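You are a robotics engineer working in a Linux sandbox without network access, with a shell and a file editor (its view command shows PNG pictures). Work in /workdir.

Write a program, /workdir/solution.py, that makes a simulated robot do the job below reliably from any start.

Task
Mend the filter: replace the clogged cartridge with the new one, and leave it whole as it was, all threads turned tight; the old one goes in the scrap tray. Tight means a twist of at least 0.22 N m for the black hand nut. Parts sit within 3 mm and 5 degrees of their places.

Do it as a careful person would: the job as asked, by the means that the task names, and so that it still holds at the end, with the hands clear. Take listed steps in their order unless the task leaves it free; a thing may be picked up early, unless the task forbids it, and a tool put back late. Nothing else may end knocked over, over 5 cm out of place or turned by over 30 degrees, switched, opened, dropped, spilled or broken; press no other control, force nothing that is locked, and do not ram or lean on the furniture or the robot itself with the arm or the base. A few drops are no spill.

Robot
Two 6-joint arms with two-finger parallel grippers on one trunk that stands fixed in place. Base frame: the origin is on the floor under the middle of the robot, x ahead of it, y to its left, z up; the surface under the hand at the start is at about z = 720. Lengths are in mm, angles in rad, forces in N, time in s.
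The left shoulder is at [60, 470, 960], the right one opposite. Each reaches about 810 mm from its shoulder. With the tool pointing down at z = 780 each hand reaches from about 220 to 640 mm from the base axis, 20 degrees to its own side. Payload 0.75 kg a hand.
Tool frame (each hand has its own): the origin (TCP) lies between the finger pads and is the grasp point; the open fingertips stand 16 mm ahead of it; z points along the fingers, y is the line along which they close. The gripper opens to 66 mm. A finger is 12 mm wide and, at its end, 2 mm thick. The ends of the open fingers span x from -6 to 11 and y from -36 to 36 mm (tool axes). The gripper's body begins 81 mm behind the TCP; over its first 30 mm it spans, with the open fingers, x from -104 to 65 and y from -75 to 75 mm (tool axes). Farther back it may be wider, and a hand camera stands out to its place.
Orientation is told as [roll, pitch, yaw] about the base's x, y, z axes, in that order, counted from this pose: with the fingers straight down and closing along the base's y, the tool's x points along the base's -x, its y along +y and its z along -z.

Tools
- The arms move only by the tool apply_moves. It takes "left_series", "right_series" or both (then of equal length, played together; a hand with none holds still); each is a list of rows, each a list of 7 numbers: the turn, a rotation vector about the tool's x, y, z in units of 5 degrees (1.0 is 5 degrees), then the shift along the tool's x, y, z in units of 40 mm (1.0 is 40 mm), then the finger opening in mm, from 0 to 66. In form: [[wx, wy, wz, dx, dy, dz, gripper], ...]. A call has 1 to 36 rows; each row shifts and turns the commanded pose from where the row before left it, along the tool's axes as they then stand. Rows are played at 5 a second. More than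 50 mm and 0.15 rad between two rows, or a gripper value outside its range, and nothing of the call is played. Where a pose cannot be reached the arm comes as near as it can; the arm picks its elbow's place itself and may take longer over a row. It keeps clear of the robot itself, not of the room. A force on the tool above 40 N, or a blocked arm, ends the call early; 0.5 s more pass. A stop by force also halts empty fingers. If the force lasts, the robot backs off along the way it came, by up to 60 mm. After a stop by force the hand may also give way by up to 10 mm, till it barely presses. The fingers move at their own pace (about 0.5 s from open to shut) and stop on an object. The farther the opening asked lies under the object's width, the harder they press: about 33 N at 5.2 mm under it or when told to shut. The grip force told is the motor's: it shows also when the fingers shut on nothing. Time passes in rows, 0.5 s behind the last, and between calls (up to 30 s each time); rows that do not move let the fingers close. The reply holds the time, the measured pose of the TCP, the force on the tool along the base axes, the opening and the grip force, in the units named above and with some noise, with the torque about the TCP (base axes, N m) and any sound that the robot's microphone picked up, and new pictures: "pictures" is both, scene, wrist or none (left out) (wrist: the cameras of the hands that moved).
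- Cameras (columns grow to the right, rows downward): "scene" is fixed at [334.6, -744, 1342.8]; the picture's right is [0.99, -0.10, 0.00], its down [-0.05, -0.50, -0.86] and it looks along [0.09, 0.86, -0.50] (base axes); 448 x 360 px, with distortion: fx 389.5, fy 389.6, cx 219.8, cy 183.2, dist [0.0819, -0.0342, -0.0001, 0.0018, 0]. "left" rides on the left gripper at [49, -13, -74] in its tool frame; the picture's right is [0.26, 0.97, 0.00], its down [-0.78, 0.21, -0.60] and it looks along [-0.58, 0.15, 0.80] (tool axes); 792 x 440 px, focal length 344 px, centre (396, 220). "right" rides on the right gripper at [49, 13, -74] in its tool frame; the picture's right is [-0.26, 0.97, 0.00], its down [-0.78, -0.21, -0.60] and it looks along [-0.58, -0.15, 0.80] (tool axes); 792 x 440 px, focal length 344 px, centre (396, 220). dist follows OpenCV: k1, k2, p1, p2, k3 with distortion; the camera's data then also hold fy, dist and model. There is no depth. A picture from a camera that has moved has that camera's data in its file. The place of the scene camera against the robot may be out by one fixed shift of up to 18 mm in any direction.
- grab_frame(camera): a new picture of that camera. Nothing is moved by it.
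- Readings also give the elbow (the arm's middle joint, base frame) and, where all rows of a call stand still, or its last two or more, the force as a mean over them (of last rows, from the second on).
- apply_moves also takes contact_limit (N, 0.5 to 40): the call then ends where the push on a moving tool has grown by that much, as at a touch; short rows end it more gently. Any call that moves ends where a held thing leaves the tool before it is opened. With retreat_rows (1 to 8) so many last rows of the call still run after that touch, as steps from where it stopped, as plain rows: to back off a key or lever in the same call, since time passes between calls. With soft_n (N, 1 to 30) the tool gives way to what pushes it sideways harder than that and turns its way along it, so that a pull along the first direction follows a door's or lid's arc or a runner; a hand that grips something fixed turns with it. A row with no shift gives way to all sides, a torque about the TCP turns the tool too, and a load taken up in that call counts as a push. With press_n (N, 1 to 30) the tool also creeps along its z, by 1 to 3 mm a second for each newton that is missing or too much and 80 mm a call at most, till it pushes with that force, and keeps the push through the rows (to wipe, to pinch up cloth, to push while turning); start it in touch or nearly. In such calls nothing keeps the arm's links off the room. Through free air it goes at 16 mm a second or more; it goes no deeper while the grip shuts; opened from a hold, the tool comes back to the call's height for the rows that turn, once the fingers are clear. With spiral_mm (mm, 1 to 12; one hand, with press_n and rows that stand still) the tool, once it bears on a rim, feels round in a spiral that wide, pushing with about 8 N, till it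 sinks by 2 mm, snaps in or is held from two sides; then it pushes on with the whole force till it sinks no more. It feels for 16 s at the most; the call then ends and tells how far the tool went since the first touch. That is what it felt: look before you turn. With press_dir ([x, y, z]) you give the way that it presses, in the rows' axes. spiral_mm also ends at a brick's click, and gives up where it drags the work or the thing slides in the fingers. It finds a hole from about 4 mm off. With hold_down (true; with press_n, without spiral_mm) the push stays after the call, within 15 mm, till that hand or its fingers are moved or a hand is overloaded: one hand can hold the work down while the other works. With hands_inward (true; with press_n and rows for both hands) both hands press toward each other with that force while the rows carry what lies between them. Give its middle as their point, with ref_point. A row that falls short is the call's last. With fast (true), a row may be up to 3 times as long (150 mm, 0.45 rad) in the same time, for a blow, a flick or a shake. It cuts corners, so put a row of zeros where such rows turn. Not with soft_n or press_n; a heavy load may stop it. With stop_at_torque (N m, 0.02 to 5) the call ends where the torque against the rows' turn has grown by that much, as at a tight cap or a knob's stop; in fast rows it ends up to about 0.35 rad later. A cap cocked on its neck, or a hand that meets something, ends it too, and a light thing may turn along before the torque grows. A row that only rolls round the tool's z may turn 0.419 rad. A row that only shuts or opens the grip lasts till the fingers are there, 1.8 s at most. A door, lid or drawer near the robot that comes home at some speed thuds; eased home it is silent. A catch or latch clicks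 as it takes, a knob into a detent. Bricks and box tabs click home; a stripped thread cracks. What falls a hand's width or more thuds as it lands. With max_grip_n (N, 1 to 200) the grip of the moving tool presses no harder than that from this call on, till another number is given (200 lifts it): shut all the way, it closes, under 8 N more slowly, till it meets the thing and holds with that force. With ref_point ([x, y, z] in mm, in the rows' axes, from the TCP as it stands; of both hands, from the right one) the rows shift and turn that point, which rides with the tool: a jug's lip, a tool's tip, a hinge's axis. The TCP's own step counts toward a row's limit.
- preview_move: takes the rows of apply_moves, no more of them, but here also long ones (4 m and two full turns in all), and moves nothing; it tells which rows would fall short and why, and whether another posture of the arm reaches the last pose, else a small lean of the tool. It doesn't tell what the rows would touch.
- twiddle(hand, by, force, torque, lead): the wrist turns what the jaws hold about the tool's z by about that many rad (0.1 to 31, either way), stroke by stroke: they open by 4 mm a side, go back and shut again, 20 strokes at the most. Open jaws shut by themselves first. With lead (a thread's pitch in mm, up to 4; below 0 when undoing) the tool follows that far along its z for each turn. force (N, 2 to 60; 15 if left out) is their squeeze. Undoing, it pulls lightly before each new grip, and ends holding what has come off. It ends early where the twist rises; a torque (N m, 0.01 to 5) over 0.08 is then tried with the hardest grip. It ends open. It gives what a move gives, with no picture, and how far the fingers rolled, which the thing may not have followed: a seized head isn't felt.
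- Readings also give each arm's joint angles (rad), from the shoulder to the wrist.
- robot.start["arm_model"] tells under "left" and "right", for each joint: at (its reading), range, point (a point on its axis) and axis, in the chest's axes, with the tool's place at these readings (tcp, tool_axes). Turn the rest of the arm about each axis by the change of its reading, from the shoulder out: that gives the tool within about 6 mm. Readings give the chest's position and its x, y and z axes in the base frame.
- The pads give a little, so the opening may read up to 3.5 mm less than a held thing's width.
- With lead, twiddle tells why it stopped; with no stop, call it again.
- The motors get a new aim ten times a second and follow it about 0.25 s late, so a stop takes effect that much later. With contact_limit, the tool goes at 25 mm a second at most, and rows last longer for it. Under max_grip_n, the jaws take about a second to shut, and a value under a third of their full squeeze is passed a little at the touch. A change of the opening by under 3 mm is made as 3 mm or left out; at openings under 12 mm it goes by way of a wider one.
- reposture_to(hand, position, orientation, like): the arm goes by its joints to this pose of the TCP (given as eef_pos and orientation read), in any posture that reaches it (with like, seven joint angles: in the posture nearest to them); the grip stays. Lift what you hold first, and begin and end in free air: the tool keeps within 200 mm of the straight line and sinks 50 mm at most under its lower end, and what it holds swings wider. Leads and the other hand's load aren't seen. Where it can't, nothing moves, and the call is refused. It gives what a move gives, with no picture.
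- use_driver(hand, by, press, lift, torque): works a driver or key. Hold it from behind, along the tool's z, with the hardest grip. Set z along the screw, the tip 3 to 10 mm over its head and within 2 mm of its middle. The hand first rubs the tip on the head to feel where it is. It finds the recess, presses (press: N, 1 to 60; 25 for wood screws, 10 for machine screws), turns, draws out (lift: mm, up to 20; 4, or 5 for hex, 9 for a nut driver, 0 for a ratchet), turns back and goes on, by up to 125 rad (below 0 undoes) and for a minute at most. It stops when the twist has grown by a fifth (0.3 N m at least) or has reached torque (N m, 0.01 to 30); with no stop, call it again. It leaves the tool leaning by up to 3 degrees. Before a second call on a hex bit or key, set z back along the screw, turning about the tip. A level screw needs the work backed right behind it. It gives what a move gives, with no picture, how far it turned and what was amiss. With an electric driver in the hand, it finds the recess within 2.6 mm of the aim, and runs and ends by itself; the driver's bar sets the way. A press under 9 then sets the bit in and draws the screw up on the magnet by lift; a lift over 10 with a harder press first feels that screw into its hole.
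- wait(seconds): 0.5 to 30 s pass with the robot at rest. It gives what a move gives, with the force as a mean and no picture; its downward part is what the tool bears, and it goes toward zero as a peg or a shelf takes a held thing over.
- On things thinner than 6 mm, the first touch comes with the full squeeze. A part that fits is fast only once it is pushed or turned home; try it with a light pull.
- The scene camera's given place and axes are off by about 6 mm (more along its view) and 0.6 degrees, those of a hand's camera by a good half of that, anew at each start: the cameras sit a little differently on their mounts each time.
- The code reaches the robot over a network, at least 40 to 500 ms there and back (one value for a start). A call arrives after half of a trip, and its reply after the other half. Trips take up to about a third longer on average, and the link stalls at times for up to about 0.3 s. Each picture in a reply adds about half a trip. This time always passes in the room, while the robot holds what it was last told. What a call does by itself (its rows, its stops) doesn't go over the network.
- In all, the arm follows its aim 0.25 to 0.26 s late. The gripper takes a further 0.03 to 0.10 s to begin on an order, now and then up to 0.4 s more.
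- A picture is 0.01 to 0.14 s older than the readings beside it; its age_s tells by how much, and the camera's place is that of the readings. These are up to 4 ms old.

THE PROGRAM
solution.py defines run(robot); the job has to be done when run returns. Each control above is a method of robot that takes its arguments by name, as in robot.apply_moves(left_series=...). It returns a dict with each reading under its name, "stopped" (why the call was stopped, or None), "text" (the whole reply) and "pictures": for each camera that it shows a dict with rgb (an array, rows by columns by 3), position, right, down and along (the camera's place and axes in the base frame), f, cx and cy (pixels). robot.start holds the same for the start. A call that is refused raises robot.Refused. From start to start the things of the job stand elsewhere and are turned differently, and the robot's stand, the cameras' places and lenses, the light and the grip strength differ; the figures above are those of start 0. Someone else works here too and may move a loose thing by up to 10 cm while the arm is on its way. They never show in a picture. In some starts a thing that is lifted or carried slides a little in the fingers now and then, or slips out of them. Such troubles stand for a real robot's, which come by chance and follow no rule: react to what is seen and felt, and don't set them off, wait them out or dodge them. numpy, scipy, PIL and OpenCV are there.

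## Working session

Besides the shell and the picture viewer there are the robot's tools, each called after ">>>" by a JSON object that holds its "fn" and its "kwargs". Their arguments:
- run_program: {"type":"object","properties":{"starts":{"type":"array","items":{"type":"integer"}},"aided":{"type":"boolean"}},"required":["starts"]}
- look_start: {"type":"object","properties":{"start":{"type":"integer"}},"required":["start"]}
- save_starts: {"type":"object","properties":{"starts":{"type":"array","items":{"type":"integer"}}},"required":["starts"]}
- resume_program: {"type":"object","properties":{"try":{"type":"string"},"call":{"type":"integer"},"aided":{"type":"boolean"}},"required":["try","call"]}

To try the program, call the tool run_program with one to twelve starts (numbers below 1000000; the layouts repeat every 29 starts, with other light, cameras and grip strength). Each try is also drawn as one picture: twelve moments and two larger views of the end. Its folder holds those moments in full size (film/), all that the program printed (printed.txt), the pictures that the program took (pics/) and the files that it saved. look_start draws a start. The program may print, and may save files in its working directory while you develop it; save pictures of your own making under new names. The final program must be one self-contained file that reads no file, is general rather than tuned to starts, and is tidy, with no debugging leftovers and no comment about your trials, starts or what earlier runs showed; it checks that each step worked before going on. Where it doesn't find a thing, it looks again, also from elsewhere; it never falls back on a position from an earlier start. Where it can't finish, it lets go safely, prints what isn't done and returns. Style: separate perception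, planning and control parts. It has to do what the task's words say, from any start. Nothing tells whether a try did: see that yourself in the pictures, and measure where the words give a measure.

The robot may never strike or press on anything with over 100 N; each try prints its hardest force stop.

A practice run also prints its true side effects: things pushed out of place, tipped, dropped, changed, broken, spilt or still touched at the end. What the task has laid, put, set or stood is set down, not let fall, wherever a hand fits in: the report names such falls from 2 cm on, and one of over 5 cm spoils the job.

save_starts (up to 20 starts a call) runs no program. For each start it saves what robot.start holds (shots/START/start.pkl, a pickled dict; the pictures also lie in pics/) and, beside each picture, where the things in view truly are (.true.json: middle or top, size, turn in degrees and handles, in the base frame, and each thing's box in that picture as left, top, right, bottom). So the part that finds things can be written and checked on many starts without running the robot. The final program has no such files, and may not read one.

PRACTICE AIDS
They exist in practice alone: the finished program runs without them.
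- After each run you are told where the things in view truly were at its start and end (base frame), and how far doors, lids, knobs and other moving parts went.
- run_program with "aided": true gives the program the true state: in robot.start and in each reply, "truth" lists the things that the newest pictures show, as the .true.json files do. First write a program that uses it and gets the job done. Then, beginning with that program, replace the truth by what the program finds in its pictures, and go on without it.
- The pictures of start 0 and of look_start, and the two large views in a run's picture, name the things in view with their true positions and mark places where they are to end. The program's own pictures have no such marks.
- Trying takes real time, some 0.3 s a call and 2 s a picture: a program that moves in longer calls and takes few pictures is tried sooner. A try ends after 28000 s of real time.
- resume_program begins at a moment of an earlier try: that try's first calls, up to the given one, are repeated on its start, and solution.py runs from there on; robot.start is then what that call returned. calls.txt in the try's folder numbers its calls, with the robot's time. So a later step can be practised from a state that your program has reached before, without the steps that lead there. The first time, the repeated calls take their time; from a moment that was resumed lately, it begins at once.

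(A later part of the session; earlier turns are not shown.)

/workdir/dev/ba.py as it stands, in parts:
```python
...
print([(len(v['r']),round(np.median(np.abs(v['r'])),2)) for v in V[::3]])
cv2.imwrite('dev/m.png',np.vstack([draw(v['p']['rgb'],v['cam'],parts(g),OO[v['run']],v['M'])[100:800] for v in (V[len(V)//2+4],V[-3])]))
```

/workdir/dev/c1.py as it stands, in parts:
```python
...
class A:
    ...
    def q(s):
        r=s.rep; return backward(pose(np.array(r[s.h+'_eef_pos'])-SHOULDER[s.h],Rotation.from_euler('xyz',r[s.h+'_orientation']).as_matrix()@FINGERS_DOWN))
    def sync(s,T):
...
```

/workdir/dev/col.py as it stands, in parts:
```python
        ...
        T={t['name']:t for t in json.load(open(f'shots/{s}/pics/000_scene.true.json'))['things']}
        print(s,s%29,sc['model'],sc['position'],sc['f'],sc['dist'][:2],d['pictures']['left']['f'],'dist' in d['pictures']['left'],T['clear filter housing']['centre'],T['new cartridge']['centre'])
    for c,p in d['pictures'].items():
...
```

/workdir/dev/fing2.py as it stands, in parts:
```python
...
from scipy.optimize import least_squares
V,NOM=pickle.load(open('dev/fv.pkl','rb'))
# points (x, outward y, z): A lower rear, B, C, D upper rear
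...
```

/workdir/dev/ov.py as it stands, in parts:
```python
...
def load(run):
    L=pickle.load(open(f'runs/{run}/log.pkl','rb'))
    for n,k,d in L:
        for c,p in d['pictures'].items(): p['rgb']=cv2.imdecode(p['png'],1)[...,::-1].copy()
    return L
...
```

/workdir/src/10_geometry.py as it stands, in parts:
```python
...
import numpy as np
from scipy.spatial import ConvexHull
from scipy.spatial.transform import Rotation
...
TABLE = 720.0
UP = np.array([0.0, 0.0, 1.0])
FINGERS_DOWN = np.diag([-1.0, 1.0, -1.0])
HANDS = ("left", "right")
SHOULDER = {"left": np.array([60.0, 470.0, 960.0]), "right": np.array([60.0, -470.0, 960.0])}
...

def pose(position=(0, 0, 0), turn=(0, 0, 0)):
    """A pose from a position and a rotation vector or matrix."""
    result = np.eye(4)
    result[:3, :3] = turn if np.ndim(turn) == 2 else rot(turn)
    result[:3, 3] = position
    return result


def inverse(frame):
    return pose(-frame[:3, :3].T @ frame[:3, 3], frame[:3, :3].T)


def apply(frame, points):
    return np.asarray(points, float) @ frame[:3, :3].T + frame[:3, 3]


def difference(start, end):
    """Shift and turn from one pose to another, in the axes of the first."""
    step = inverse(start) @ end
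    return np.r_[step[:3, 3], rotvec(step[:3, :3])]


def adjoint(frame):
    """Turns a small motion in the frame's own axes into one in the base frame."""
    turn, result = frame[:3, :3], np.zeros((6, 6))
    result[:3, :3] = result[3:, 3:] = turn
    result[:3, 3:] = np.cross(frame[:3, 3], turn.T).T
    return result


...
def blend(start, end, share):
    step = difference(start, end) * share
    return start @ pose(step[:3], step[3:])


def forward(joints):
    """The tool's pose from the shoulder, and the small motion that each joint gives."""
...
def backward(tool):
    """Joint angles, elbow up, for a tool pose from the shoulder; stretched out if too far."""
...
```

```bash
cd /workdir; cat > dev/a2.py <<'E'
import sys; sys.path.insert(0,'dev'); from eng import *
V,NOM=pickle.load(open('dev/fv.pkl','rb'))
print({h:(c.pos,c.R.round(4).tolist()) for h,c in NOM.items()}); print([(v['id'],v['gap']) for v in V][:30])
P=np.array([[45,42,-45],[15.2,15.7,-18],[8.7,.2,15.6],[-1.2,-.2,14.56],[-15.7,3.85,-24.9],[-30,8,-64],[0,70,-64]])
ims=[];seen=set()
for v in V:
    k=(v['h'],round(v['gap']/8))
    if v['id'][0]!=25 or k in seen or v['h']!='right': continue
    seen.add(k); im=np.clip(v['rgb'][...,::-1]*1.6,0,255).astype(np.uint8)
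    for s in (1,-1):
        X=np.c_[P[:,0],s*(v['gap']/2+P[:,1]),P[:,2]]; px=NOM[v['h']].px(X); cv2.polylines(im,[np.int32(px)],True,(0,255,0),1)
    im=im[::-1,::-1].copy(); cv2.putText(im,str(v['gap']),(300,430),0,.7,(0,255,255),2); ims.append(im)
ims=ims[:6]
while len(ims)%2: ims.append(ims[0]*0)
cv2.imwrite('dev/m.png',np.vstack([np.hstack(ims[i:i+2]) for i in range(0,len(ims),2)]))
E
python3 dev/a2.py
```

```text
{'left': (array([ 48.51, -12.8 , -74.52]), [[0.2558, -0.776, -0.5766], [0.9667, 0.2053, 0.1526], [-0.0, -0.5964, 0.8027]]), 'right': (array([ 48.59,  12.72, -73.73]), [[-0.2559, -0.7759, -0.5766], [0.9667, -0.2053, -0.1528], [0.0002, -0.5965, 0.8026]])}
[((0, 'left'), 65.9), ((0, 'right'), 65.9), ((1, 'left'), 65.9), ((1, 'right'), 65.9), ((2, 'left'), 66.0), ((2, 'right'), 66.0), ((3, 'left'), 65.9), ((3, 'right'), 65.9), ((4, 'left'), 66.1), ((4, 'right'), 66.1), ((5, 'left'), 66.0), ((5, 'right'), 66.0), ((6, 'left'), 66.1), ((6, 'right'), 66.1), ((7, 'left'), 66.0), ((7, 'right'), 66.0), ((8, 'left'), 65.9), ((8, 'right'), 65.9), ((9, 'left'), 66.1), ((9, 'right'), 66.1), ((10, 'left'), 66.1), ((10, 'right'), 66.1), ((11, 'left'), 65.9), ((11, 'right'), 65.9), ((12, 'left'), 66.0), ((12, 'right'), 66.0), ((13, 'left'), 65.9), ((13, 'right'), 65.9), ((14, 'left'), 66.1), ((14, 'right'), 66.1)]
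```

View /workdir/dev/m.png

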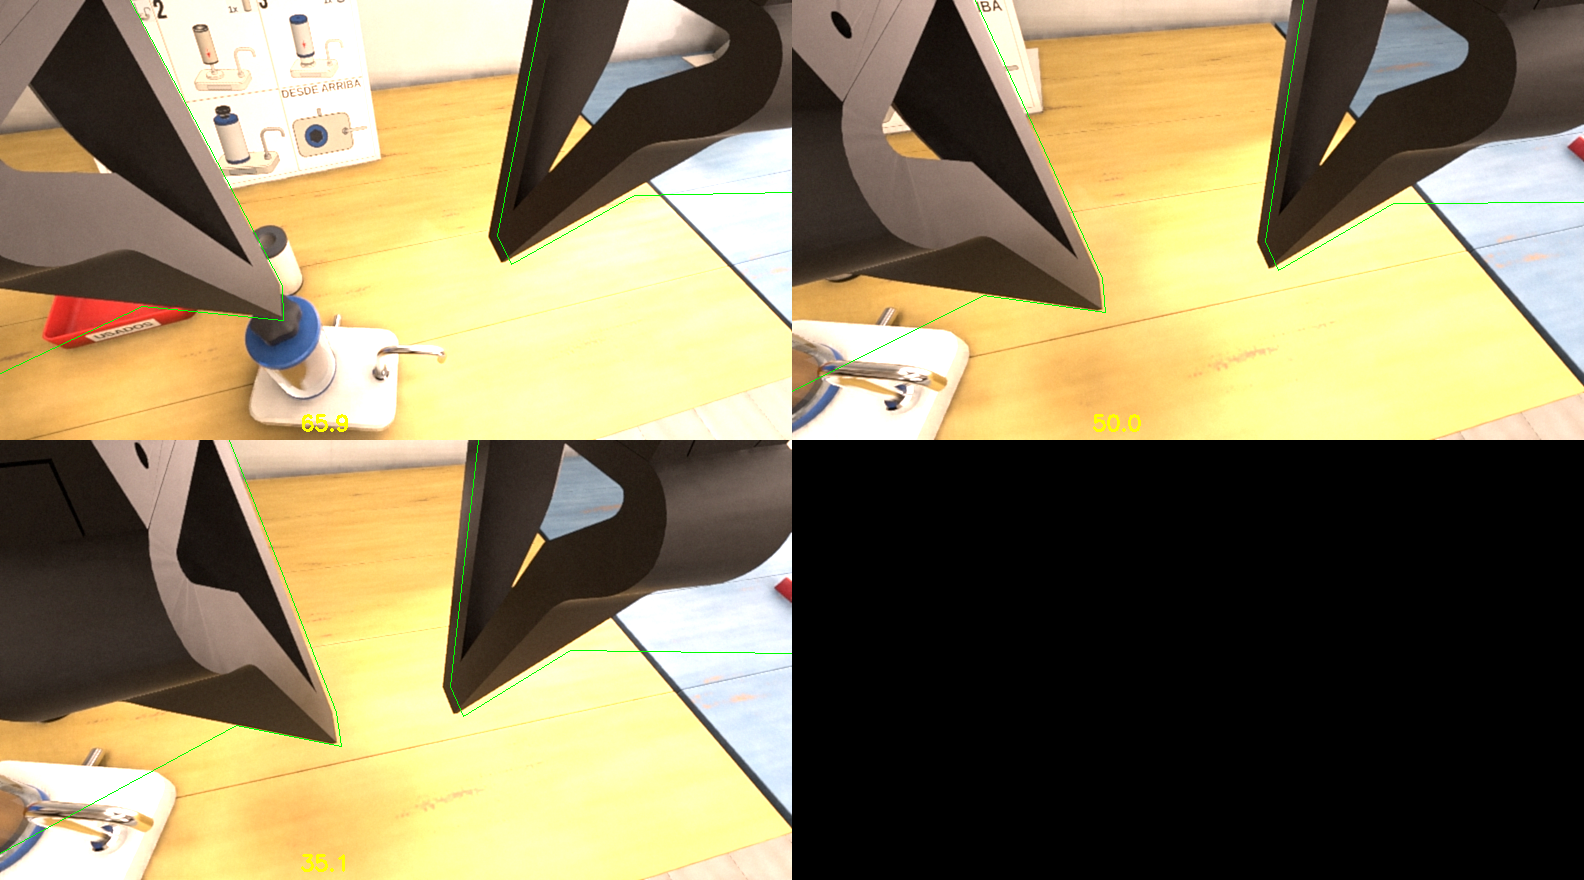

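```bash
cd /workdir; sed -i 's/^from scipy.spatial import ConvexHull$/from scipy.linalg import block_diag/' src/10_geometry.py
cat > src/20_estimation.py <<'E'


# ======================================================================================
# Estimation: one Kalman filter over the arms' errors and the things' poses
# ======================================================================================

def spread(shift, turn):
    """Six standard deviations; either half may be given as one number or as three."""
    return np.r_[np.broadcast_to(shift, 3), np.broadcast_to(turn, 3)].astype(float)


class Belief:
    """The covariance of the errors of all frames, six numbers for each."""

    def __init__(self):
        self.frames = []
        self.covariance = np.zeros((0, 0))

    def add(self, frame, sigma):
        self.frames.append(frame)
        self.covariance = block_diag(self.covariance, np.diag(sigma ** 2))
        return slice(len(self.covariance) - 6, len(self.covariance))

    def save(self):
        return self.covariance.copy(), [(frame.parent, frame.local) for frame in self.frames]

    def restore(self, saved):
        self.covariance = saved[0].copy()
        for frame, (parent, local) in zip(self.frames, saved[1]):
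            frame.parent, frame.local = parent, local

    def update(self, measure, stages):
        """Iterated update; returns by how many standard deviations the frames had to move.

        measure(stage) gives the Jacobian of what was measured, its information matrix and its pull.
        """
        total = np.zeros(len(self.covariance))
        for stage in stages:
            jacobian, information, pull = measure(stage)
            cross = self.covariance @ jacobian.T
            weight = np.linalg.inv(np.eye(len(pull)) + information @ jacobian @ cross)
            force = weight @ (pull + information @ jacobian @ total)
            step, total = cross @ force - total, cross @ force
            for frame in self.frames:
                frame.correct(step[frame.index])
        self.covariance -= cross @ weight @ information @ cross.T
        self.covariance = (self.covariance + self.covariance.T) / 2
        return np.sqrt(max(force @ jacobian @ total, 0.0))


class Frame:
    """A pose against a parent frame (None: the room), known up to a small motion in its own axes."""

    def __init__(self, belief, parent, local, sigma):
        self.belief, self.parent, self.local = belief, parent, local
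        self.index = belief.add(self, sigma)

    def pose(self):
        return self.parent.pose() @ self.local if self.parent else self.local

    def position(self):
        return self.pose()[:3, 3]

    def motions(self):
        return adjoint(self.pose())

    def jacobian(self):
        result = self.parent.jacobian() if self.parent else np.zeros((6, len(self.belief.covariance)))
        result[:, self.index] += self.motions()
        return result

    def correct(self, step):
        self.local = self.local @ pose(step[:3], step[3:])

    def loosen(self, sigma):
        self.belief.covariance[self.index, self.index] += np.diag(sigma ** 2)

    def reset(self, parent, local, sigma):
        self.parent, self.local = parent, local
        self.belief.covariance[self.index] = self.belief.covariance[:, self.index] = 0
        self.loosen(sigma)


class Linkage(Frame):
    """The end of an arm: its joints are read with fixed offsets, which are what is estimated."""

    def __init__(self, belief, shoulder, sigma):
        super().__init__(belief, shoulder, np.zeros(6), sigma)
        self.reading = np.zeros(6)

    def pose(self):
        return self.parent.pose() @ forward(self.reading + self.local)[0]

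    def motions(self):
        return adjoint(self.parent.pose()) @ forward(self.reading + self.local)[1]

    def correct(self, step):
        self.local = self.local + step

    def reading_for(self, tool):
        return backward(inverse(self.parent.pose()) @ tool) - self.local
E
cat > src/30_shapes.py <<'E'


# ======================================================================================
# Perception, part 1: the shapes and colours of the things
# ======================================================================================

# Mean and spread of ln(blue/green), ln(red/green) and ln(green), each less that of the table top.
COLOURS = {
    "wood": ((0.00, 0.00, -0.05), (0.08, 0.05, 0.35)),
    "pale": ((0.40, -0.11, 0.25), (0.14, 0.08, 0.28)),
    "dark": ((0.50, -0.14, -1.15), (0.14, 0.09, 0.45)),
    "blue": ((0.97, -0.59, -0.70), (0.16, 0.14, 0.50)),
    "red": ((0.40, 0.93, -1.10), (0.22, 0.22, 0.50)),
    "brown": ((0.15, 0.22, -0.50), (0.12, 0.09, 0.40)),
}
SIDES = np.array([[np.cos(a), np.sin(a), 0] for a in np.arange(16) * np.pi / 8] + [UP, -UP])


def rings(*profile, lobes=0.0):
    """Corners of a round piece from (radius, height) pairs; lobes makes it six-sided."""
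    angle = np.arange(48) * np.pi / 24
    scale = 1 - lobes * np.sin(3 * angle) ** 2
    return np.vstack([np.c_[r * scale * np.cos(angle), r * scale * np.sin(angle), 0 * angle + z] for r, z in profile])


def block(x_range, y_range, corner, *profile):
    """Corners of a box with round upright edges, from (inset, height) pairs."""
    angle = (np.linspace(0, 1, 8) + np.arange(4)[:, None]).ravel() * np.pi / 2
    x = np.where(np.repeat([1, 0, 0, 1], 8), x_range[1] - corner, x_range[0] + corner)
    y = np.where(np.repeat([1, 1, 0, 0], 8), y_range[1] - corner, y_range[0] + corner)
    return np.vstack([np.c_[x + (corner - inset) * np.cos(angle), y + (corner - inset) * np.sin(angle), 0 * angle + z]
                      for inset, z in profile])


class Part:
    """A convex piece of a thing. One without a colour is not looked for, but it hides and obstructs."""

    def __init__(self, points, colour=None):
        self.points, self.colour = points, colour
        self.extent = (points @ SIDES.T).max(0)

    def distances(self, points):
        """How far points in the thing's frame lie outside each bounding plane."""
        return points @ SIDES.T - self.extent

    def hides(self, eye, points, margin):
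        near, far = self.distances(eye) - margin, self.distances(points) - margin
        crossing = near / np.where(near == far, 1e-9, near - far)
        enters = np.where(near > 0, np.where(far > 0, np.inf, crossing), 0).max(1)
        leaves = np.where((near <= 0) & (far > 0), crossing, 1).min(1)
        return enters <= leaves


def cartridge_parts(colour):
    return [Part(rings((22, 0), (22, 3))), Part(rings((21.5, 3), (21.5, 96.5)), colour),
            Part(rings((22, 96.5), (22, 99.3), (21.3, 100)), "dark")]


# Every thing has its origin in the middle of its underside; the base has it under the rod.
SHAPES = {
    "base": [Part(block((-54.9, 95.4), (-50.1, 50.1), 18.9, (2.5, 0), (0, 2.5), (0, 22.7), (3.3, 26)), "pale"),
             Part(rings((4, 26), (4, 154))),
             Part(block((62, 78), (-8, 8), 7, (0, 26), (0, 104))),
             Part(block((66, 142), (-6, 6), 5, (0, 68), (0, 104))),
             Part(block((14, 26), (50, 68), 1, (0, 7), (0, 19)))],
    "housing": [Part(rings((29.2, 0.5), (29.2, 6)), "blue"), Part(rings((28.5, 8), (28.5, 109))),
                Part(rings((29.6, 109.8), (29.6, 116.1), (27.7, 118)), "blue")],
    "nut": [Part(rings((10, 0), (10, 12)), "dark"),
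            Part(rings((18.5, 13), (18.5, 24), (16.5, 26), lobes=0.1), "dark")],
    "old cartridge": cartridge_parts("brown"),
    "new cartridge": cartridge_parts("pale"),
    "tray": [Part(block((-75, 75), (-69.7, 69.7), 11.5, (2.4, 0), (0, 32.3), (1.2, 33.5)), "red")],
}

# The hand, in the tool frame. A finger's points are given outwards from the face of its pad.
FINGER_TIP = np.array([[15.2, 15.7, -18], [8.7, 0.2, 15.6], [-1.2, -0.2, 14.56], [-15.7, 3.85, -24.9]])
FINGER_ROOT = np.array([[20, 34, -42], [20, 75, -55], [-27, 6, -55], [-20, 75, -62]])
GRIPPER_BODY = Part(block((-104, 65), (-75, 75), 20, (0, -200), (0, -81)))
CAMERA_BODY = Part(block((35, 80), (-36, 36), 5, (0, -105), (0, -62)))
CAMERA_MOUNT = {
    "left": pose([48.5, -12.8, -74.5], Rotation.from_matrix(
        [[0.2559, -0.7759, -0.5766], [0.9667, 0.2053, 0.1528], [0, -0.5965, 0.8026]]).as_matrix()),
    "right": pose([48.6, 12.7, -73.7], Rotation.from_matrix(
        [[-0.2559, -0.7759, -0.5766], [0.9667, -0.2053, -0.1528], [0, -0.5965, 0.8026]]).as_matrix()),
}


def finger_points(points, gap, side):
    return (points + [0, gap / 2, 0]) * [1, side, 1]


def hand_parts(gap):
    sections = [[(-7, 12, 0, 8, 0), (-2, 9, 0, 2, 16)], [(-16, 16, 0, 19, -25), (-7, 12, 0, 8, 0)],
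                [(-25, 22, 0, 42, -81), (-16, 16, 0, 19, -25)]]
    fingers = [np.array([[x, y, z] for x0, x1, y0, y1, z in section for x in (x0, x1) for y in (y0, y1)])
               for section in sections]
    return [GRIPPER_BODY, CAMERA_BODY] + [Part(finger_points(f, gap, side)) for f in fingers for side in (1, -1)]


class Thing(Frame):
    """A rigid thing of the job. It is unknown until it has been found."""

    def __init__(self, belief, name):
        super().__init__(belief, None, pose(), spread(0, 0))
        self.name, self.parts, self.known = name, SHAPES[name], False
        corners = np.vstack([part.points for part in self.parts])
        self.height, self.radius = corners[:, 2].max(), np.hypot(*corners[:, :2].T).max()

    def outline(self, view):
        """For each coloured part: points on its outline (base frame), their outward normals, the colour."""
        frame = self.pose()
        for part in self.parts:
            corners = apply(frame, part.points)
            pixels, depth = view.project(corners)
            if part.colour and depth.min() > 15:
                loop = cv2.convexHull(pixels.astype(np.float32), returnPoints=False).ravel()
                yield *view.trace(corners[np.r_[loop, loop[0]]]), part


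class Hand(Frame):
    """The tool frame, with the arm's chain of frames behind it and the camera's on it."""

    def __init__(self, belief, side):
        shoulder = Frame(belief, None, pose(SHOULDER[side]), spread(4, (0.015, 0.015, 0.001)))
        self.linkage = Linkage(belief, shoulder, np.array([0.02, 0.02, 0.02, 0.05, 0.035, 0.05]))
        super().__init__(belief, self.linkage, pose(), spread(0, 0))
        self.mount = Frame(belief, self, CAMERA_MOUNT[side], spread(3, 0.005))
        self.camera = Frame(belief, self.mount, pose(), spread(0, 0))
        self.name, self.gap = side, 66.0

    @property
    def parts(self):
        return hand_parts(self.gap)

    def read(self, tool_reading):
        """Takes the pose that the motors tell. What the model leaves over wanders as the arm moves."""
        reading = backward(pose(-SHOULDER[self.name]) @ tool_reading)
        kept = np.exp(-np.linalg.norm(reading - self.linkage.reading) / 0.7)
        self.linkage.reading = reading
        self.local = blend(pose(), self.local, kept)
        self.belief.covariance[self.index] *= kept
        self.belief.covariance[:, self.index] *= kept
        self.loosen(spread(0.5, 0.0015) * np.sqrt(1 - kept ** 2))

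    def reading_for(self, tool):
        return self.linkage.reading_for(tool @ inverse(self.local))

    def outline(self, view):
        for side in (1, -1):
            corners = finger_points(FINGER_TIP, self.gap, side)
            yield *view.trace(apply(self.pose(), corners)), Part(corners, "shade")
E
cat > src/40_perception.py <<'E'


# ======================================================================================
# Perception, part 2: fitting outlines to pictures
# ======================================================================================

def sample(image, pixels):
    pixels = pixels.astype(np.float32)
    return cv2.remap(image, pixels[..., 0], pixels[..., 1], cv2.INTER_LINEAR, borderMode=cv2.BORDER_REPLICATE)


class View:
    """A picture of a hand's camera, with a likelihood map for each colour."""

    def __init__(self, picture, hand, wood):
        self.hand, self.focal = hand, picture["f"]
        self.centre = np.array([picture["cx"], picture["cy"]]) - 0.5
        self.image = cv2.GaussianBlur(picture["rgb"].astype(np.float32), (0, 0), 0.7)
        red, green, blue = np.moveaxis(np.log(self.image + 6), 2, 0)
        tints = np.dstack([blue - green, red - green, green])
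        woody = (np.abs(tints[..., 0] + 0.57) < 0.17) & (np.abs(tints[..., 1] - 0.2) < 0.13) & (green > 4.2)
        self.wood = np.median(tints[woody], axis=0) if woody.mean() > 0.08 else wood
        scores = np.array([-0.5 * (((tints - np.float32(self.wood + mean)) / np.float32(sigma)) ** 2).sum(2)
                           for mean, sigma in COLOURS.values()])
        scores = np.exp(scores - scores.max(0))
        self.maps = dict(zip(COLOURS, scores / scores.sum(0)))
        self.maps["shade"] = np.clip(1.4 * (self.wood[2] - green) + 0.2, 0, 1).astype(np.float32)
        self.aim()
        self.mask_fingers()

    def aim(self):
        self.camera = self.hand.camera.pose()

    def project(self, points):
        local = apply(inverse(self.camera), points)
        return local[..., :2] / np.maximum(local[..., 2:], 1) * self.focal + self.centre, local[..., 2]

    def mask_fingers(self):
        covered = np.zeros(self.image.shape[:2], np.uint8)
        for side in (1, -1):
            corners = finger_points(np.vstack([FINGER_TIP, FINGER_ROOT]), self.hand.gap, side)
            pixels = self.project(apply(self.hand.pose(), corners))[0]
            cv2.fillConvexPoly(covered, cv2.convexHull(np.int32(np.clip(pixels, -5000, 5000))), 1)
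        self.clear = cv2.dilate(covered, np.ones((11, 11), np.uint8)) == 0

    def shows(self, pixels, past_fingers=True):
        """Which pixels lie in the picture and are not covered by the hand's own fingers."""
        size = np.array(self.clear.shape[::-1])
        inside = ((pixels > 4) & (pixels < size - 5)).all(-1)
        column, row = np.moveaxis(np.clip(pixels, 0, size - 1).astype(int), -1, 0)
        return inside & self.clear[row, column] if past_fingers else inside

    def trace(self, corners):
        """Points along a convex chain of corners, a few pixels apart, and the normals in the picture."""
        pixels = self.project(corners)[0]
        steps = np.diff(pixels, axis=0)
        lengths = np.linalg.norm(steps, axis=1) + 1e-9
        ends = np.cumsum(lengths)
        along = np.arange(1, ends[-1], max(3.5, ends[-1] / 300))
        k = np.searchsorted(ends, along)
        share = 1 - (ends[k] - along) / lengths[k]
        normals = steps[k, ::-1] * [1, -1] / lengths[k, None]
        normals *= np.sign(((pixels[k] - pixels.mean(0)) * normals).sum(1))[:, None]
        return corners[k] + (corners[k + 1] - corners[k]) * share[:, None], normals

    def profiles(self, image, pixels, normals, offsets):
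        line = pixels[:, None] + normals[:, None] * offsets[:, None]
        tangents = (normals[:, ::-1] * [-1, 1])[:, None]
        return sum(sample(image, line + tangents * aside) for aside in (-1.3, 0, 1.3)) / 3

    def edges(self, pixels, normals, colour, reach):
        """How far along each normal the colour ends, and whether it does so within reach."""
        if reach > 3:
            offsets = np.arange(-reach - 2.0, reach + 2.1)
            values = self.profiles(self.maps[colour], pixels, normals, offsets)
            slopes, offsets = values[:, :-4] - values[:, 4:], offsets[2:-2]
            found = slopes.max(1) > 0.3
        else:
            offsets = np.arange(-reach - 2.0, reach + 2.1, 0.5)
            values = self.profiles(self.image, pixels, normals, offsets)
            contrast = values[:, offsets < -1.5].mean(1) - values[:, offsets > 1.5].mean(1)
            values = (values * contrast[:, None]).sum(2)
            slopes, offsets = values[:, :-2] - values[:, 2:], offsets[1:-1]
            sides = self.profiles(self.maps[colour], pixels, normals, np.array([-5.0, -3, 3, 5]))
            found = (sides[:, :2].max(1) - sides[:, 2:].min(1) > 0.35) & (np.linalg.norm(contrast, axis=1) > 12)
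        weighted = slopes * np.exp(-0.5 * (offsets / reach) ** 2)
        best = np.clip(weighted.argmax(1), 1, len(offsets) - 2)
        before, peak, after = (slopes[np.arange(len(best)), best + k] for k in (-1, 0, 1))
        fraction = np.clip((before - after) / (2 * np.minimum(before - 2 * peak + after, -1e-6)), -1, 1)
        distances = offsets[best] + fraction * (offsets[1] - offsets[0])
        return distances, found & (np.abs(distances) < reach)


class Fit:
    """Moves the estimate so that the outlines of some things lie on the edges in a view."""

    REACHES = (20, 14, 10, 7, 5, 4, 3, 2, 2)

    def __init__(self, view, things, others):
        self.view, self.things, self.others = view, things, others
        self.count, self.support, self.surprise = 0, 0.0, 0.0

    def arcs(self):
        """The visible stretches of outline: (thing, colour, points, pixels, normals)."""
        view, result = self.view, []
        view.aim()
        solids = [(other, inverse(other.pose()), other.parts) for other in self.others if other is not view.hand]
        for thing in self.things:
            for points, normals, part in thing.outline(view):
                pixels = view.project(points)[0]
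                seen = view.shows(pixels, past_fingers=thing is not view.hand)
                for other, frame, solid in solids if thing is not view.hand else []:
                    eye, local = apply(frame, view.camera[:3, 3]), apply(frame, points)
                    for piece in solid:
                        if piece is not part and seen.any():
                            seen[seen] = ~piece.hides(eye, local[seen], -0.7 if other is thing else 1.5)
                if seen.sum() > 2:
                    result.append((thing, part.colour, points[seen], pixels[seen], normals[seen]))
        return result

    def gradients(self, points, normals):
        """How each point's distance along its normal changes with a small motion of the thing."""
        local = apply(inverse(self.view.camera), points)
        slope = np.c_[normals, -(normals * local[:, :2]).sum(1) / local[:, 2]] * self.view.focal / local[:, 2:]
        slope = slope @ self.view.camera[:3, :3].T
        return np.c_[slope, np.cross(points, slope)]

    def jacobian(self, thing):
        return thing.jacobian() - self.view.hand.camera.jacobian()

    def uncertainty(self, arcs):
        """Three standard deviations of the outline's place, in pixels."""
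        worst = 0.0
        for thing, _, points, _, normals in arcs:
            rows = self.gradients(points[::3], normals[::3]) @ self.jacobian(thing)
            worst = max(worst, ((rows @ thing.belief.covariance) * rows).sum(1).max())
        return 3 * np.sqrt(worst)

    def best_shift(self, arcs, reach):
        steps = np.arange(-reach, reach + 1.0, 2)
        shifts = np.dstack(np.meshgrid(steps, steps)).reshape(-1, 1, 2)
        score = 0
        for _, colour, _, pixels, normals in arcs:
            image = self.view.maps[colour]
            contrast = sample(image, pixels - 3 * normals + shifts) - sample(image, pixels + 3 * normals + shifts)
            score = score + contrast.sum(1) / np.sqrt(len(pixels))
        return shifts[np.argmax(score * (1 - 0.2 * (shifts ** 2).sum((1, 2)) / reach ** 2)), 0]

    def measure(self, stage):
        reach, shift = stage
        size = 6 * len(self.things)
        information, pull, hits = np.zeros((size, size)), np.zeros(size), []
        for thing, colour, points, pixels, normals in self.arcs():
            if shift is None:
                distances, found = self.view.edges(pixels, normals, colour, reach)
                scale = max(0.6, reach / 4)
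                weights = found / (1 + (distances / (2 * scale if reach > 3 else scale)) ** 2) / (2 * scale) ** 2
                hits.append(found & (np.abs(distances) < 1.2))
            else:
                distances, weights = normals @ shift, np.full(len(points), 0.01)
            rows = self.gradients(points, normals)
            common = rows.T @ weights / (weights.sum() + 1 / 0.35 ** 2)  # blur widens a whole outline alike
            own = slice(6 * self.things.index(thing), 6 * self.things.index(thing) + 6)
            information[own, own] += rows.T @ (rows * weights[:, None]) - np.outer(common, rows.T @ weights)
            pull[own] += rows.T @ (weights * distances) - common * (weights @ distances)
        self.count = sum(map(len, hits))
        self.support = sum(map(np.sum, hits)) / max(self.count, 1)
        return np.vstack([self.jacobian(thing) for thing in self.things]), information, pull

    def run(self, least_support=0.5, reach=None):
        """True if the things show where they are believed to be; None if too little of them can show."""
        belief, hand = self.view.hand.belief, self.view.hand
        saved = belief.save()
        hand.camera.reset(hand.mount, pose(), spread(0.15, 0.0012))
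        arcs = self.arcs()
        if sum(len(arc[2]) for arc in arcs) < 20:
            return None
        reach = reach or np.clip(self.uncertainty(arcs), 4, 50)
        stages = [(r, None) for r in self.REACHES if r <= reach]
        if reach > 8:
            stages = [(reach, self.best_shift(arcs, reach))] + stages
        self.surprise = belief.update(self.measure, stages)
        if self.count >= 20 and self.support >= least_support and self.surprise < 6:
            return True
        belief.restore(saved)
        self.view.aim()
        return False


def stances(name):
    """The turns in which a thing may stand on the table."""
    count, span = {"base": (24, 2 * np.pi), "tray": (12, np.pi), "nut": (1, 0)}.get(name, (1, 0))
    return [pose(UP * TABLE, UP * span * k / count) for k in range(count)]


def candidates(view, group, near, radius, count=4):
    """Poses on the table at which the picture has the colours of a thing and of what it carries."""
    root, patches = group[0], []
    for thing in group:
        for part in thing.parts:
            if part.colour:
                picked = part.points[np.linspace(0, len(part.points) - 1, 13).astype(int)[:-1]]
                middle = part.points.mean(0)
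                inner = np.vstack([middle + (picked - middle) * share for share in (0.5, 0.85)])
                patches.append((apply(inverse(root.pose()) @ thing.pose(), inner), part.colour))
    steps = np.arange(-radius, radius + 1, 7.0)
    grid = np.dstack(np.meshgrid(near[0] + steps, near[1] + steps, 0)).reshape(-1, 3) if False else \
        np.stack(np.meshgrid(near[0] + steps, near[1] + steps, [0.0]), -1).reshape(-1, 3)
    grid = grid[view.shows(view.project(grid + UP * (TABLE + root.height / 2))[0])][:, None]
    if not len(grid):
        return []
    widest = max((part for part in root.parts if part.points[:, 2].min() < 5), key=lambda part: part.extent[0])
    apron = widest.points[:32:2] if len(widest.points) % 48 else widest.points[:48:3]
    apron = (apron + 12 * apron / np.linalg.norm(apron, axis=1)[:, None]) * [1, 1, 0]
    scores = []
    for stance in stances(root.name):
        score = 1.0
        for points, colour in patches + [(apron, "wood")]:
            pixels = view.project(grid + apply(stance, points))[0]
            seen = view.shows(pixels)
            score = score * (0.05 + ((sample(view.maps[colour], pixels) * seen).sum(1) + 0.3 * (~seen).sum(1))
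                             / len(points))
        scores.append(score)
    scores, result = np.array(scores), []
    for _ in range(count):
        turn, place = np.unravel_index(scores.argmax(), scores.shape)
        if scores[turn, place] > 0.3 ** (len(patches) + 1):
            result.append(pose(grid[place, 0]) @ stances(root.name)[turn])
        scores[:, np.linalg.norm(grid[:, 0] - grid[place, 0], axis=1) < 30] = 0
    return result


class Scene:
    """What is known of the things and the hands, kept up to date from pictures."""

    ON_TABLE = np.array([1.0, 1.0, 0.0, 0.0, 0.0, 1.0])

    def __init__(self):
        self.belief = Belief()
        self.hands = {side: Hand(self.belief, side) for side in HANDS}
        self.things = {name: Thing(self.belief, name) for name in SHAPES}
        self.wood = {side: np.array([-0.54, 0.2, 4.95]) for side in HANDS}
        base = self.things["base"]
        for name, height in SEATS.items():
            if name != "new cartridge":
                self.things[name].reset(base, pose(UP * height), spread((0.5, 0.5, 0.2), (0.002, 0.002, 0.05)))

    def solids(self):
        return [thing for thing in self.things.values() if thing.known] + list(self.hands.values())

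    def group(self, thing):
        """A thing together with what it carries."""
        return [thing] + [other for other in self.things.values() if other.parent is thing]

    def view(self, side, picture):
        hand = self.hands[side]
        axes = Rotation.from_matrix(np.array([picture["right"], picture["down"], picture["along"]]).T)
        hand.read(pose(picture["position"], axes.as_matrix()) @ inverse(CAMERA_MOUNT[side]))
        hand.camera.reset(hand.mount, pose(), spread(0, 0))
        view = View(picture, hand, self.wood[side])
        self.wood[side] = view.wood
        return view

    def fit(self, view, things, **options):
        return Fit(view, things, self.solids()).run(**options)

    def fit_fingers(self, view):
        found = self.fit(view, [view.hand])
        view.mask_fingers()
        return found

    def search(self, view, thing, near=(500, -50), radius=480):
        """Looks for a thing that stands somewhere on the table."""
        group, saved = self.group(thing), self.belief.save()
        known, best = thing.known, (0.0, saved)
        for member in group:
            member.known = True
        for guess in candidates(view, group, near, radius):
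            thing.reset(None, guess, self.ON_TABLE * spread(40, 0.3))
            fit = Fit(view, group, self.solids())
            if fit.run(least_support=0.6, reach=20) and fit.support * np.sqrt(fit.count) > best[0]:
                best = (fit.support * np.sqrt(fit.count), self.belief.save())
            self.belief.restore(saved)
            view.aim()
        self.belief.restore(best[1])
        view.aim()
        for member in group:
            member.known = known or best[0] > 0
        return best[0] > 0
E
python3 - <<'E'
s=open('/workdir/src/40_perception.py').read()
s=s.replace("""    grid = np.dstack(np.meshgrid(near[0] + steps, near[1] + steps, 0)).reshape(-1, 3) if False else \\
        np.stack(""","""    grid = np.stack(""")
open('/workdir/src/40_perception.py','w').write(s)
s=open('/workdir/src/30_shapes.py').read()
s=s.replace("""
# The hand, in the tool""","""
# How high above the table each part's underside lies in the whole filter.
SEATS = {"old cartridge": 34.0, "new cartridge": 34.0, "housing": 26.0, "nut": 144.0}

# The hand, in the tool""")
open('/workdir/src/30_shapes.py','w').write(s)
E
cat > dev/core.py <<'E'
import glob,pickle,sys,json,time
for _f in sorted(glob.glob('/workdir/src/*.py')): exec(compile(open(_f).read(),_f,'exec'))
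np.set_printoptions(precision=1, suppress=True, linewidth=200)
def load(run):
    L=pickle.load(open(glob.glob(f'/workdir/runs/{run}*/log.pkl')[0],'rb'))
    return L
def rgb(p): return dict(p,rgb=cv2.imdecode(p['png'],1)[...,::-1].copy()) if 'png' in p else p
def reading(d,h): return pose(d[h+'_eef_pos'],Rotation.from_euler('xyz',d[h+'_orientation']).as_matrix()@FINGERS_DOWN)
def draw(S,view,things=None,s=1,gain=1.2,label=''):
    im=cv2.resize(np.clip(view.image[...,::-1]*gain,0,255).astype(np.uint8),None,fx=s,fy=s,interpolation=cv2.INTER_CUBIC)
    m=cv2.resize(view.clear.astype(np.uint8),None,fx=s,fy=s)==0; im[m]=im[m]*0.7+np.array([40,0,40])
    things=things or [t for t in S.things.values() if t.known]+[view.hand]
    for t,c,P,px,n in Fit(view,things,S.solids()).arcs():
        d,ok=view.edges(px,n,c,2); ok&=np.abs(d)<1.2
        for p,o in zip(px,ok): cv2.circle(im,tuple(np.int32(((p+.5)*s-.5)*16)),14,(0,255,0) if o else (0,0,255),-1,16,4)
    im=im[::-1,::-1].copy(); cv2.putText(im,label,(3,14),0,.5,(0,255,255),1); return im
def sheet(ims,cols=2,f='/workdir/dev/m.png',sc=1):
    ims=[cv2.resize(i,None,fx=sc,fy=sc,interpolation=cv2.INTER_AREA) for i in ims]
    H=max(i.shape[0] for i in ims);W=max(i.shape[1] for i in ims)
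    ims=[np.pad(i,((0,H-i.shape[0]),(0,W-i.shape[1]),(0,0))) for i in ims]
    while len(ims)%cols: ims.append(ims[0]*0)
    cv2.imwrite(f,np.vstack([np.hstack(ims[i:i+cols]) for i in range(0,len(ims),cols)]))
def yaw(T): return np.degrees(np.arctan2(T[1,0],T[0,0]))
E
cat > dev/t1.py <<'E'
exec(open('/workdir/dev/core.py').read())
L=load(sys.argv[1]); S=Scene(); ims=[]; n=0
for i,(nm,kw,d) in enumerate(L):
    if 'left_eef_pos' in d:
        for h in HANDS: S.hands[h].read(reading(d,h)); S.hands[h].gap=d[h+'_finger_gap']
    for c,p in d['pictures'].items():
        if c=='scene': continue
        t0=time.process_time(); v=S.view(c,rgb(p)); o=[]
        f=Fit(v,[v.hand],S.solids()); r=f.run(); v.mask_fingers(); o.append('fing %s %.2f'%(r,f.support))
        for name in ('base','tray','new cartridge'):
            t=S.things[name]
            if not t.known: r=S.search(v,t); o.append('search %s %s'%(name,r))
            else:
                f=Fit(v,S.group(t),S.solids()); r=f.run(); o.append('%s %s %d %.2f %.1f'%(name[:4],r,f.count,f.support,f.surprise))
        print(i,c[0],' | '.join(o),'%.1fs'%(time.process_time()-t0))
        ims.append(draw(S,v,label=str(i)))
for name in ('base','tray','new cartridge'): t=S.things[name]; print(name,t.position(),round(yaw(t.pose()),1))
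for h in HANDS: print(h,S.hands[h].linkage.local*1000,difference(CAMERA_MOUNT[h],S.hands[h].mount.local)*[1,1,1,1e3,1e3,1e3])
sheet([ims[int(k)] for k in sys.argv[2:]])
E
python3 dev/t1.py 007_start20 0 1 2 10 30 40
```

```text
0 r fing True 0.65 | search base False | search tray False | search new cartridge True 7.5s
0 l fing True 0.82 | search base True | search tray False | new  None 0 0.00 0.0 5.6s
6 l fing True 0.65 | base False 204 0.50 1.2 | search tray False | new  True 73 0.84 0.8 1.3s
15 l fing True 0.65 | base True 206 0.62 1.7 | search tray True | new  True 67 0.88 0.4 1.2s
18 l fing True 0.91 | base True 197 0.58 0.9 | tray True 65 0.72 0.7 | new  True 36 0.61 0.5 0.4s
24 l fing True 0.59 | base True 196 0.71 1.1 | tray True 34 0.88 1.3 | new  True 92 0.68 1.0 0.3s
27 l fing True 0.63 | base True 196 0.74 0.8 | tray True 42 0.81 1.4 | new  True 95 0.74 0.3 0.3s
30 l fing True 0.66 | base True 253 0.68 1.1 | tray True 107 0.66 1.0 | new  True 80 0.74 0.6 0.4s
36 l fing True 0.85 | base True 193 0.52 0.5 | tray True 99 0.83 1.8 | new  True 79 0.72 0.6 0.4s
39 l fing True 0.81 | base True 194 0.52 1.2 | tray True 108 0.81 1.5 | new  True 79 0.76 0.4 0.3s
42 l fing True 0.88 | base True 228 0.52 0.8 | tray True 59 0.86 0.2 | new  True 47 0.62 0.4 0.3s
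48 l fing True 0.61 | base True 225 0.59 0.8 | tray True 80 0.79 0.7 | new  True 85 0.85 0.4 0.3s
51 l fing True 0.59 | base True 225 0.60 0.9 | tray True 81 0.81 0.7 | new  True 87 0.85 1.0 0.3s
54 l fing True 0.74 | base True 189 0.68 0.8 | tray True 75 0.93 0.5 | new  None 0 0.00 0.0 0.2s
60 l fing True 0.78 | base True 194 0.63 0.5 | tray True 99 0.98 1.3 | new  None 0 0.00 0.0 0.3s
63 l fing True 0.77 | base True 193 0.62 1.8 | tray True 92 0.97 1.6 | new  None 0 0.00 0.0 0.2s
66 l fing True 0.67 | base True 187 0.56 0.9 | tray True 63 0.86 0.5 | new  None 0 0.00 0.0 0.2s
72 l fing True 0.83 | base True 246 0.67 0.5 | tray True 46 0.76 1.2 | new  True 91 0.77 1.4 0.3s
75 l fing True 0.84 | base True 248 0.67 1.3 | tray True 43 0.74 1.1 | new  True 92 0.80 1.7 0.3s
78 l fing True 0.71 | base True 207 0.51 0.6 | tray True 107 0.81 1.3 | new  True 81 0.70 0.6 0.3s
84 l fing True 0.71 | base True 174 0.54 1.0 | tray True 118 0.75 1.3 | new  True 66 0.79 0.9 0.3s
87 l fing True 0.70 | base True 169 0.53 0.9 | tray True 115 0.75 0.7 | new  True 66 0.73 0.8 0.4s
90 l fing True 0.79 | base True 229 0.67 0.6 | tray True 64 0.70 1.1 | new  True 86 0.80 0.9 0.3s
96 l fing True 0.96 | base True 184 0.64 0.6 | tray True 69 0.58 1.0 | new  True 95 0.64 1.6 0.3s
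99 l fing True 0.92 | base True 177 0.64 0.4 | tray True 70 0.60 1.0 | new  True 97 0.67 1.6 0.3s
102 l fing True 0.78 | base True 192 0.62 0.6 | tray True 115 0.78 1.5 | new  True 72 0.81 0.6 0.3s
108 l fing True 0.59 | base True 198 0.60 0.8 | tray True 95 0.71 0.8 | new  True 74 0.89 0.1 0.3s
111 l fing True 0.60 | base True 198 0.59 0.6 | tray True 97 0.61 0.8 | new  True 74 0.88 0.4 0.3s
114 l fing True 0.83 | base False 179 0.49 0.6 | tray True 127 0.76 1.2 | new  True 35 0.74 0.5 0.3s
122 r fing True 0.97 | base True 151 0.55 2.6 | tray True 49 0.98 1.3 | new  True 92 0.88 1.3 0.5s
131 r fing True 0.87 | base True 170 0.84 1.4 | tray True 50 0.98 0.5 | new  True 69 0.80 1.2 0.3s
134 r fing True 0.74 | base True 220 0.65 1.3 | tray True 104 0.64 2.7 | new  True 28 0.64 0.8 0.4s
140 r fing True 0.65 | base True 206 0.64 1.3 | tray True 104 0.72 0.9 | new  True 42 0.90 0.9 0.4s
143 r fing True 0.65 | base True 195 0.67 0.7 | tray True 100 0.73 0.8 | new  True 44 0.93 0.6 0.3s
146 r fing True 0.76 | base True 199 0.81 1.1 | tray True 56 0.95 0.7 | new  True 117 0.74 1.0 0.3s
152 r fing True 0.84 | base True 167 0.79 0.6 | tray True 36 1.00 0.8 | new  True 131 0.63 1.4 0.3s
155 r fing True 0.83 | base True 166 0.78 0.8 | tray True 32 0.97 0.8 | new  True 133 0.67 1.5 0.3s
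158 r fing True 0.92 | base True 230 0.77 0.7 | tray True 71 0.70 0.4 | new  True 92 0.83 1.1 0.3s
164 r fing True 0.71 | base True 174 0.80 1.0 | tray True 56 1.00 0.2 | new  None 0 0.00 0.0 0.3s
167 r fing True 0.75 | base True 172 0.83 0.9 | tray True 54 1.00 0.5 | new  None 0 0.00 0.0 0.2s
170 r fing True 0.72 | base True 213 0.86 1.0 | tray True 63 0.73 0.2 | new  True 107 0.83 1.2 0.2s
176 r fing True 0.83 | base True 200 0.78 1.3 | tray True 75 0.97 0.2 | new  None 0 0.00 0.0 0.2s
179 r fing True 0.79 | base True 211 0.71 0.9 | tray True 63 0.98 0.1 | new  None 0 0.00 0.0 0.2s
182 r fing True 0.95 | base True 185 0.86 0.6 | tray True 72 0.93 0.5 | new  True 107 0.91 1.1 0.2s
188 r fing True 0.78 | base True 195 0.81 1.6 | tray True 35 0.60 0.5 | new  True 155 0.61 2.3 0.3s
191 r fing True 0.84 | base True 187 0.81 1.5 | tray True 31 0.71 0.5 | new  True 130 0.59 3.2 0.2s
194 r fing True 0.77 | base True 222 0.66 0.7 | tray True 49 0.67 0.3 | new  True 83 0.77 0.7 0.3s
200 r fing True 0.88 | base True 214 0.82 0.5 | tray True 118 0.85 0.5 | new  True 52 0.83 1.2 0.3s
203 r fing True 0.81 | base True 220 0.82 1.1 | tray True 121 0.86 0.5 | new  True 41 0.66 0.7 0.2s
206 r fing True 0.79 | base True 257 0.76 0.6 | tray True 76 0.74 0.2 | new  True 148 0.76 0.8 0.3s
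212 r fing True 0.65 | base True 287 0.78 0.8 | tray True 79 0.84 0.6 | new  True 87 0.79 0.6 0.2s
215 r fing True 0.67 | base True 278 0.81 0.8 | tray True 75 0.88 0.5 | new  True 86 0.79 0.5 0.3s
218 r fing True 0.77 | base True 247 0.71 1.9 | tray True 61 0.64 0.6 | new  True 150 0.81 2.2 0.3s
224 r fing True 0.97 | base True 190 0.64 0.4 | tray True 48 1.00 0.1 | new  None 0 0.00 0.0 0.3s
227 r fing True 0.97 | base True 197 0.63 0.4 | tray True 48 1.00 0.3 | new  None 0 0.00 0.0 0.3s
230 r fing True 0.75 | base True 180 0.82 1.1 | tray True 52 0.98 0.3 | new  True 89 0.83 0.7 0.3s
base [366.6  -0.1 720. ] -113.2
tray [558.3  82.6 720. ] 92.5
new cartridge [ 518.6 -121.7  720. ] -3.9
left [-15.   13.3   1.3  26.5   9.3 -31.5] [-2.1  3.5 -3.   7.2 -1.7 -0.6]
right [ 11.3   8.    1.6 -61.2  16.9 -16.2] [-0.7 -0.2  4.9  5.5 -5.7  1. ]
```

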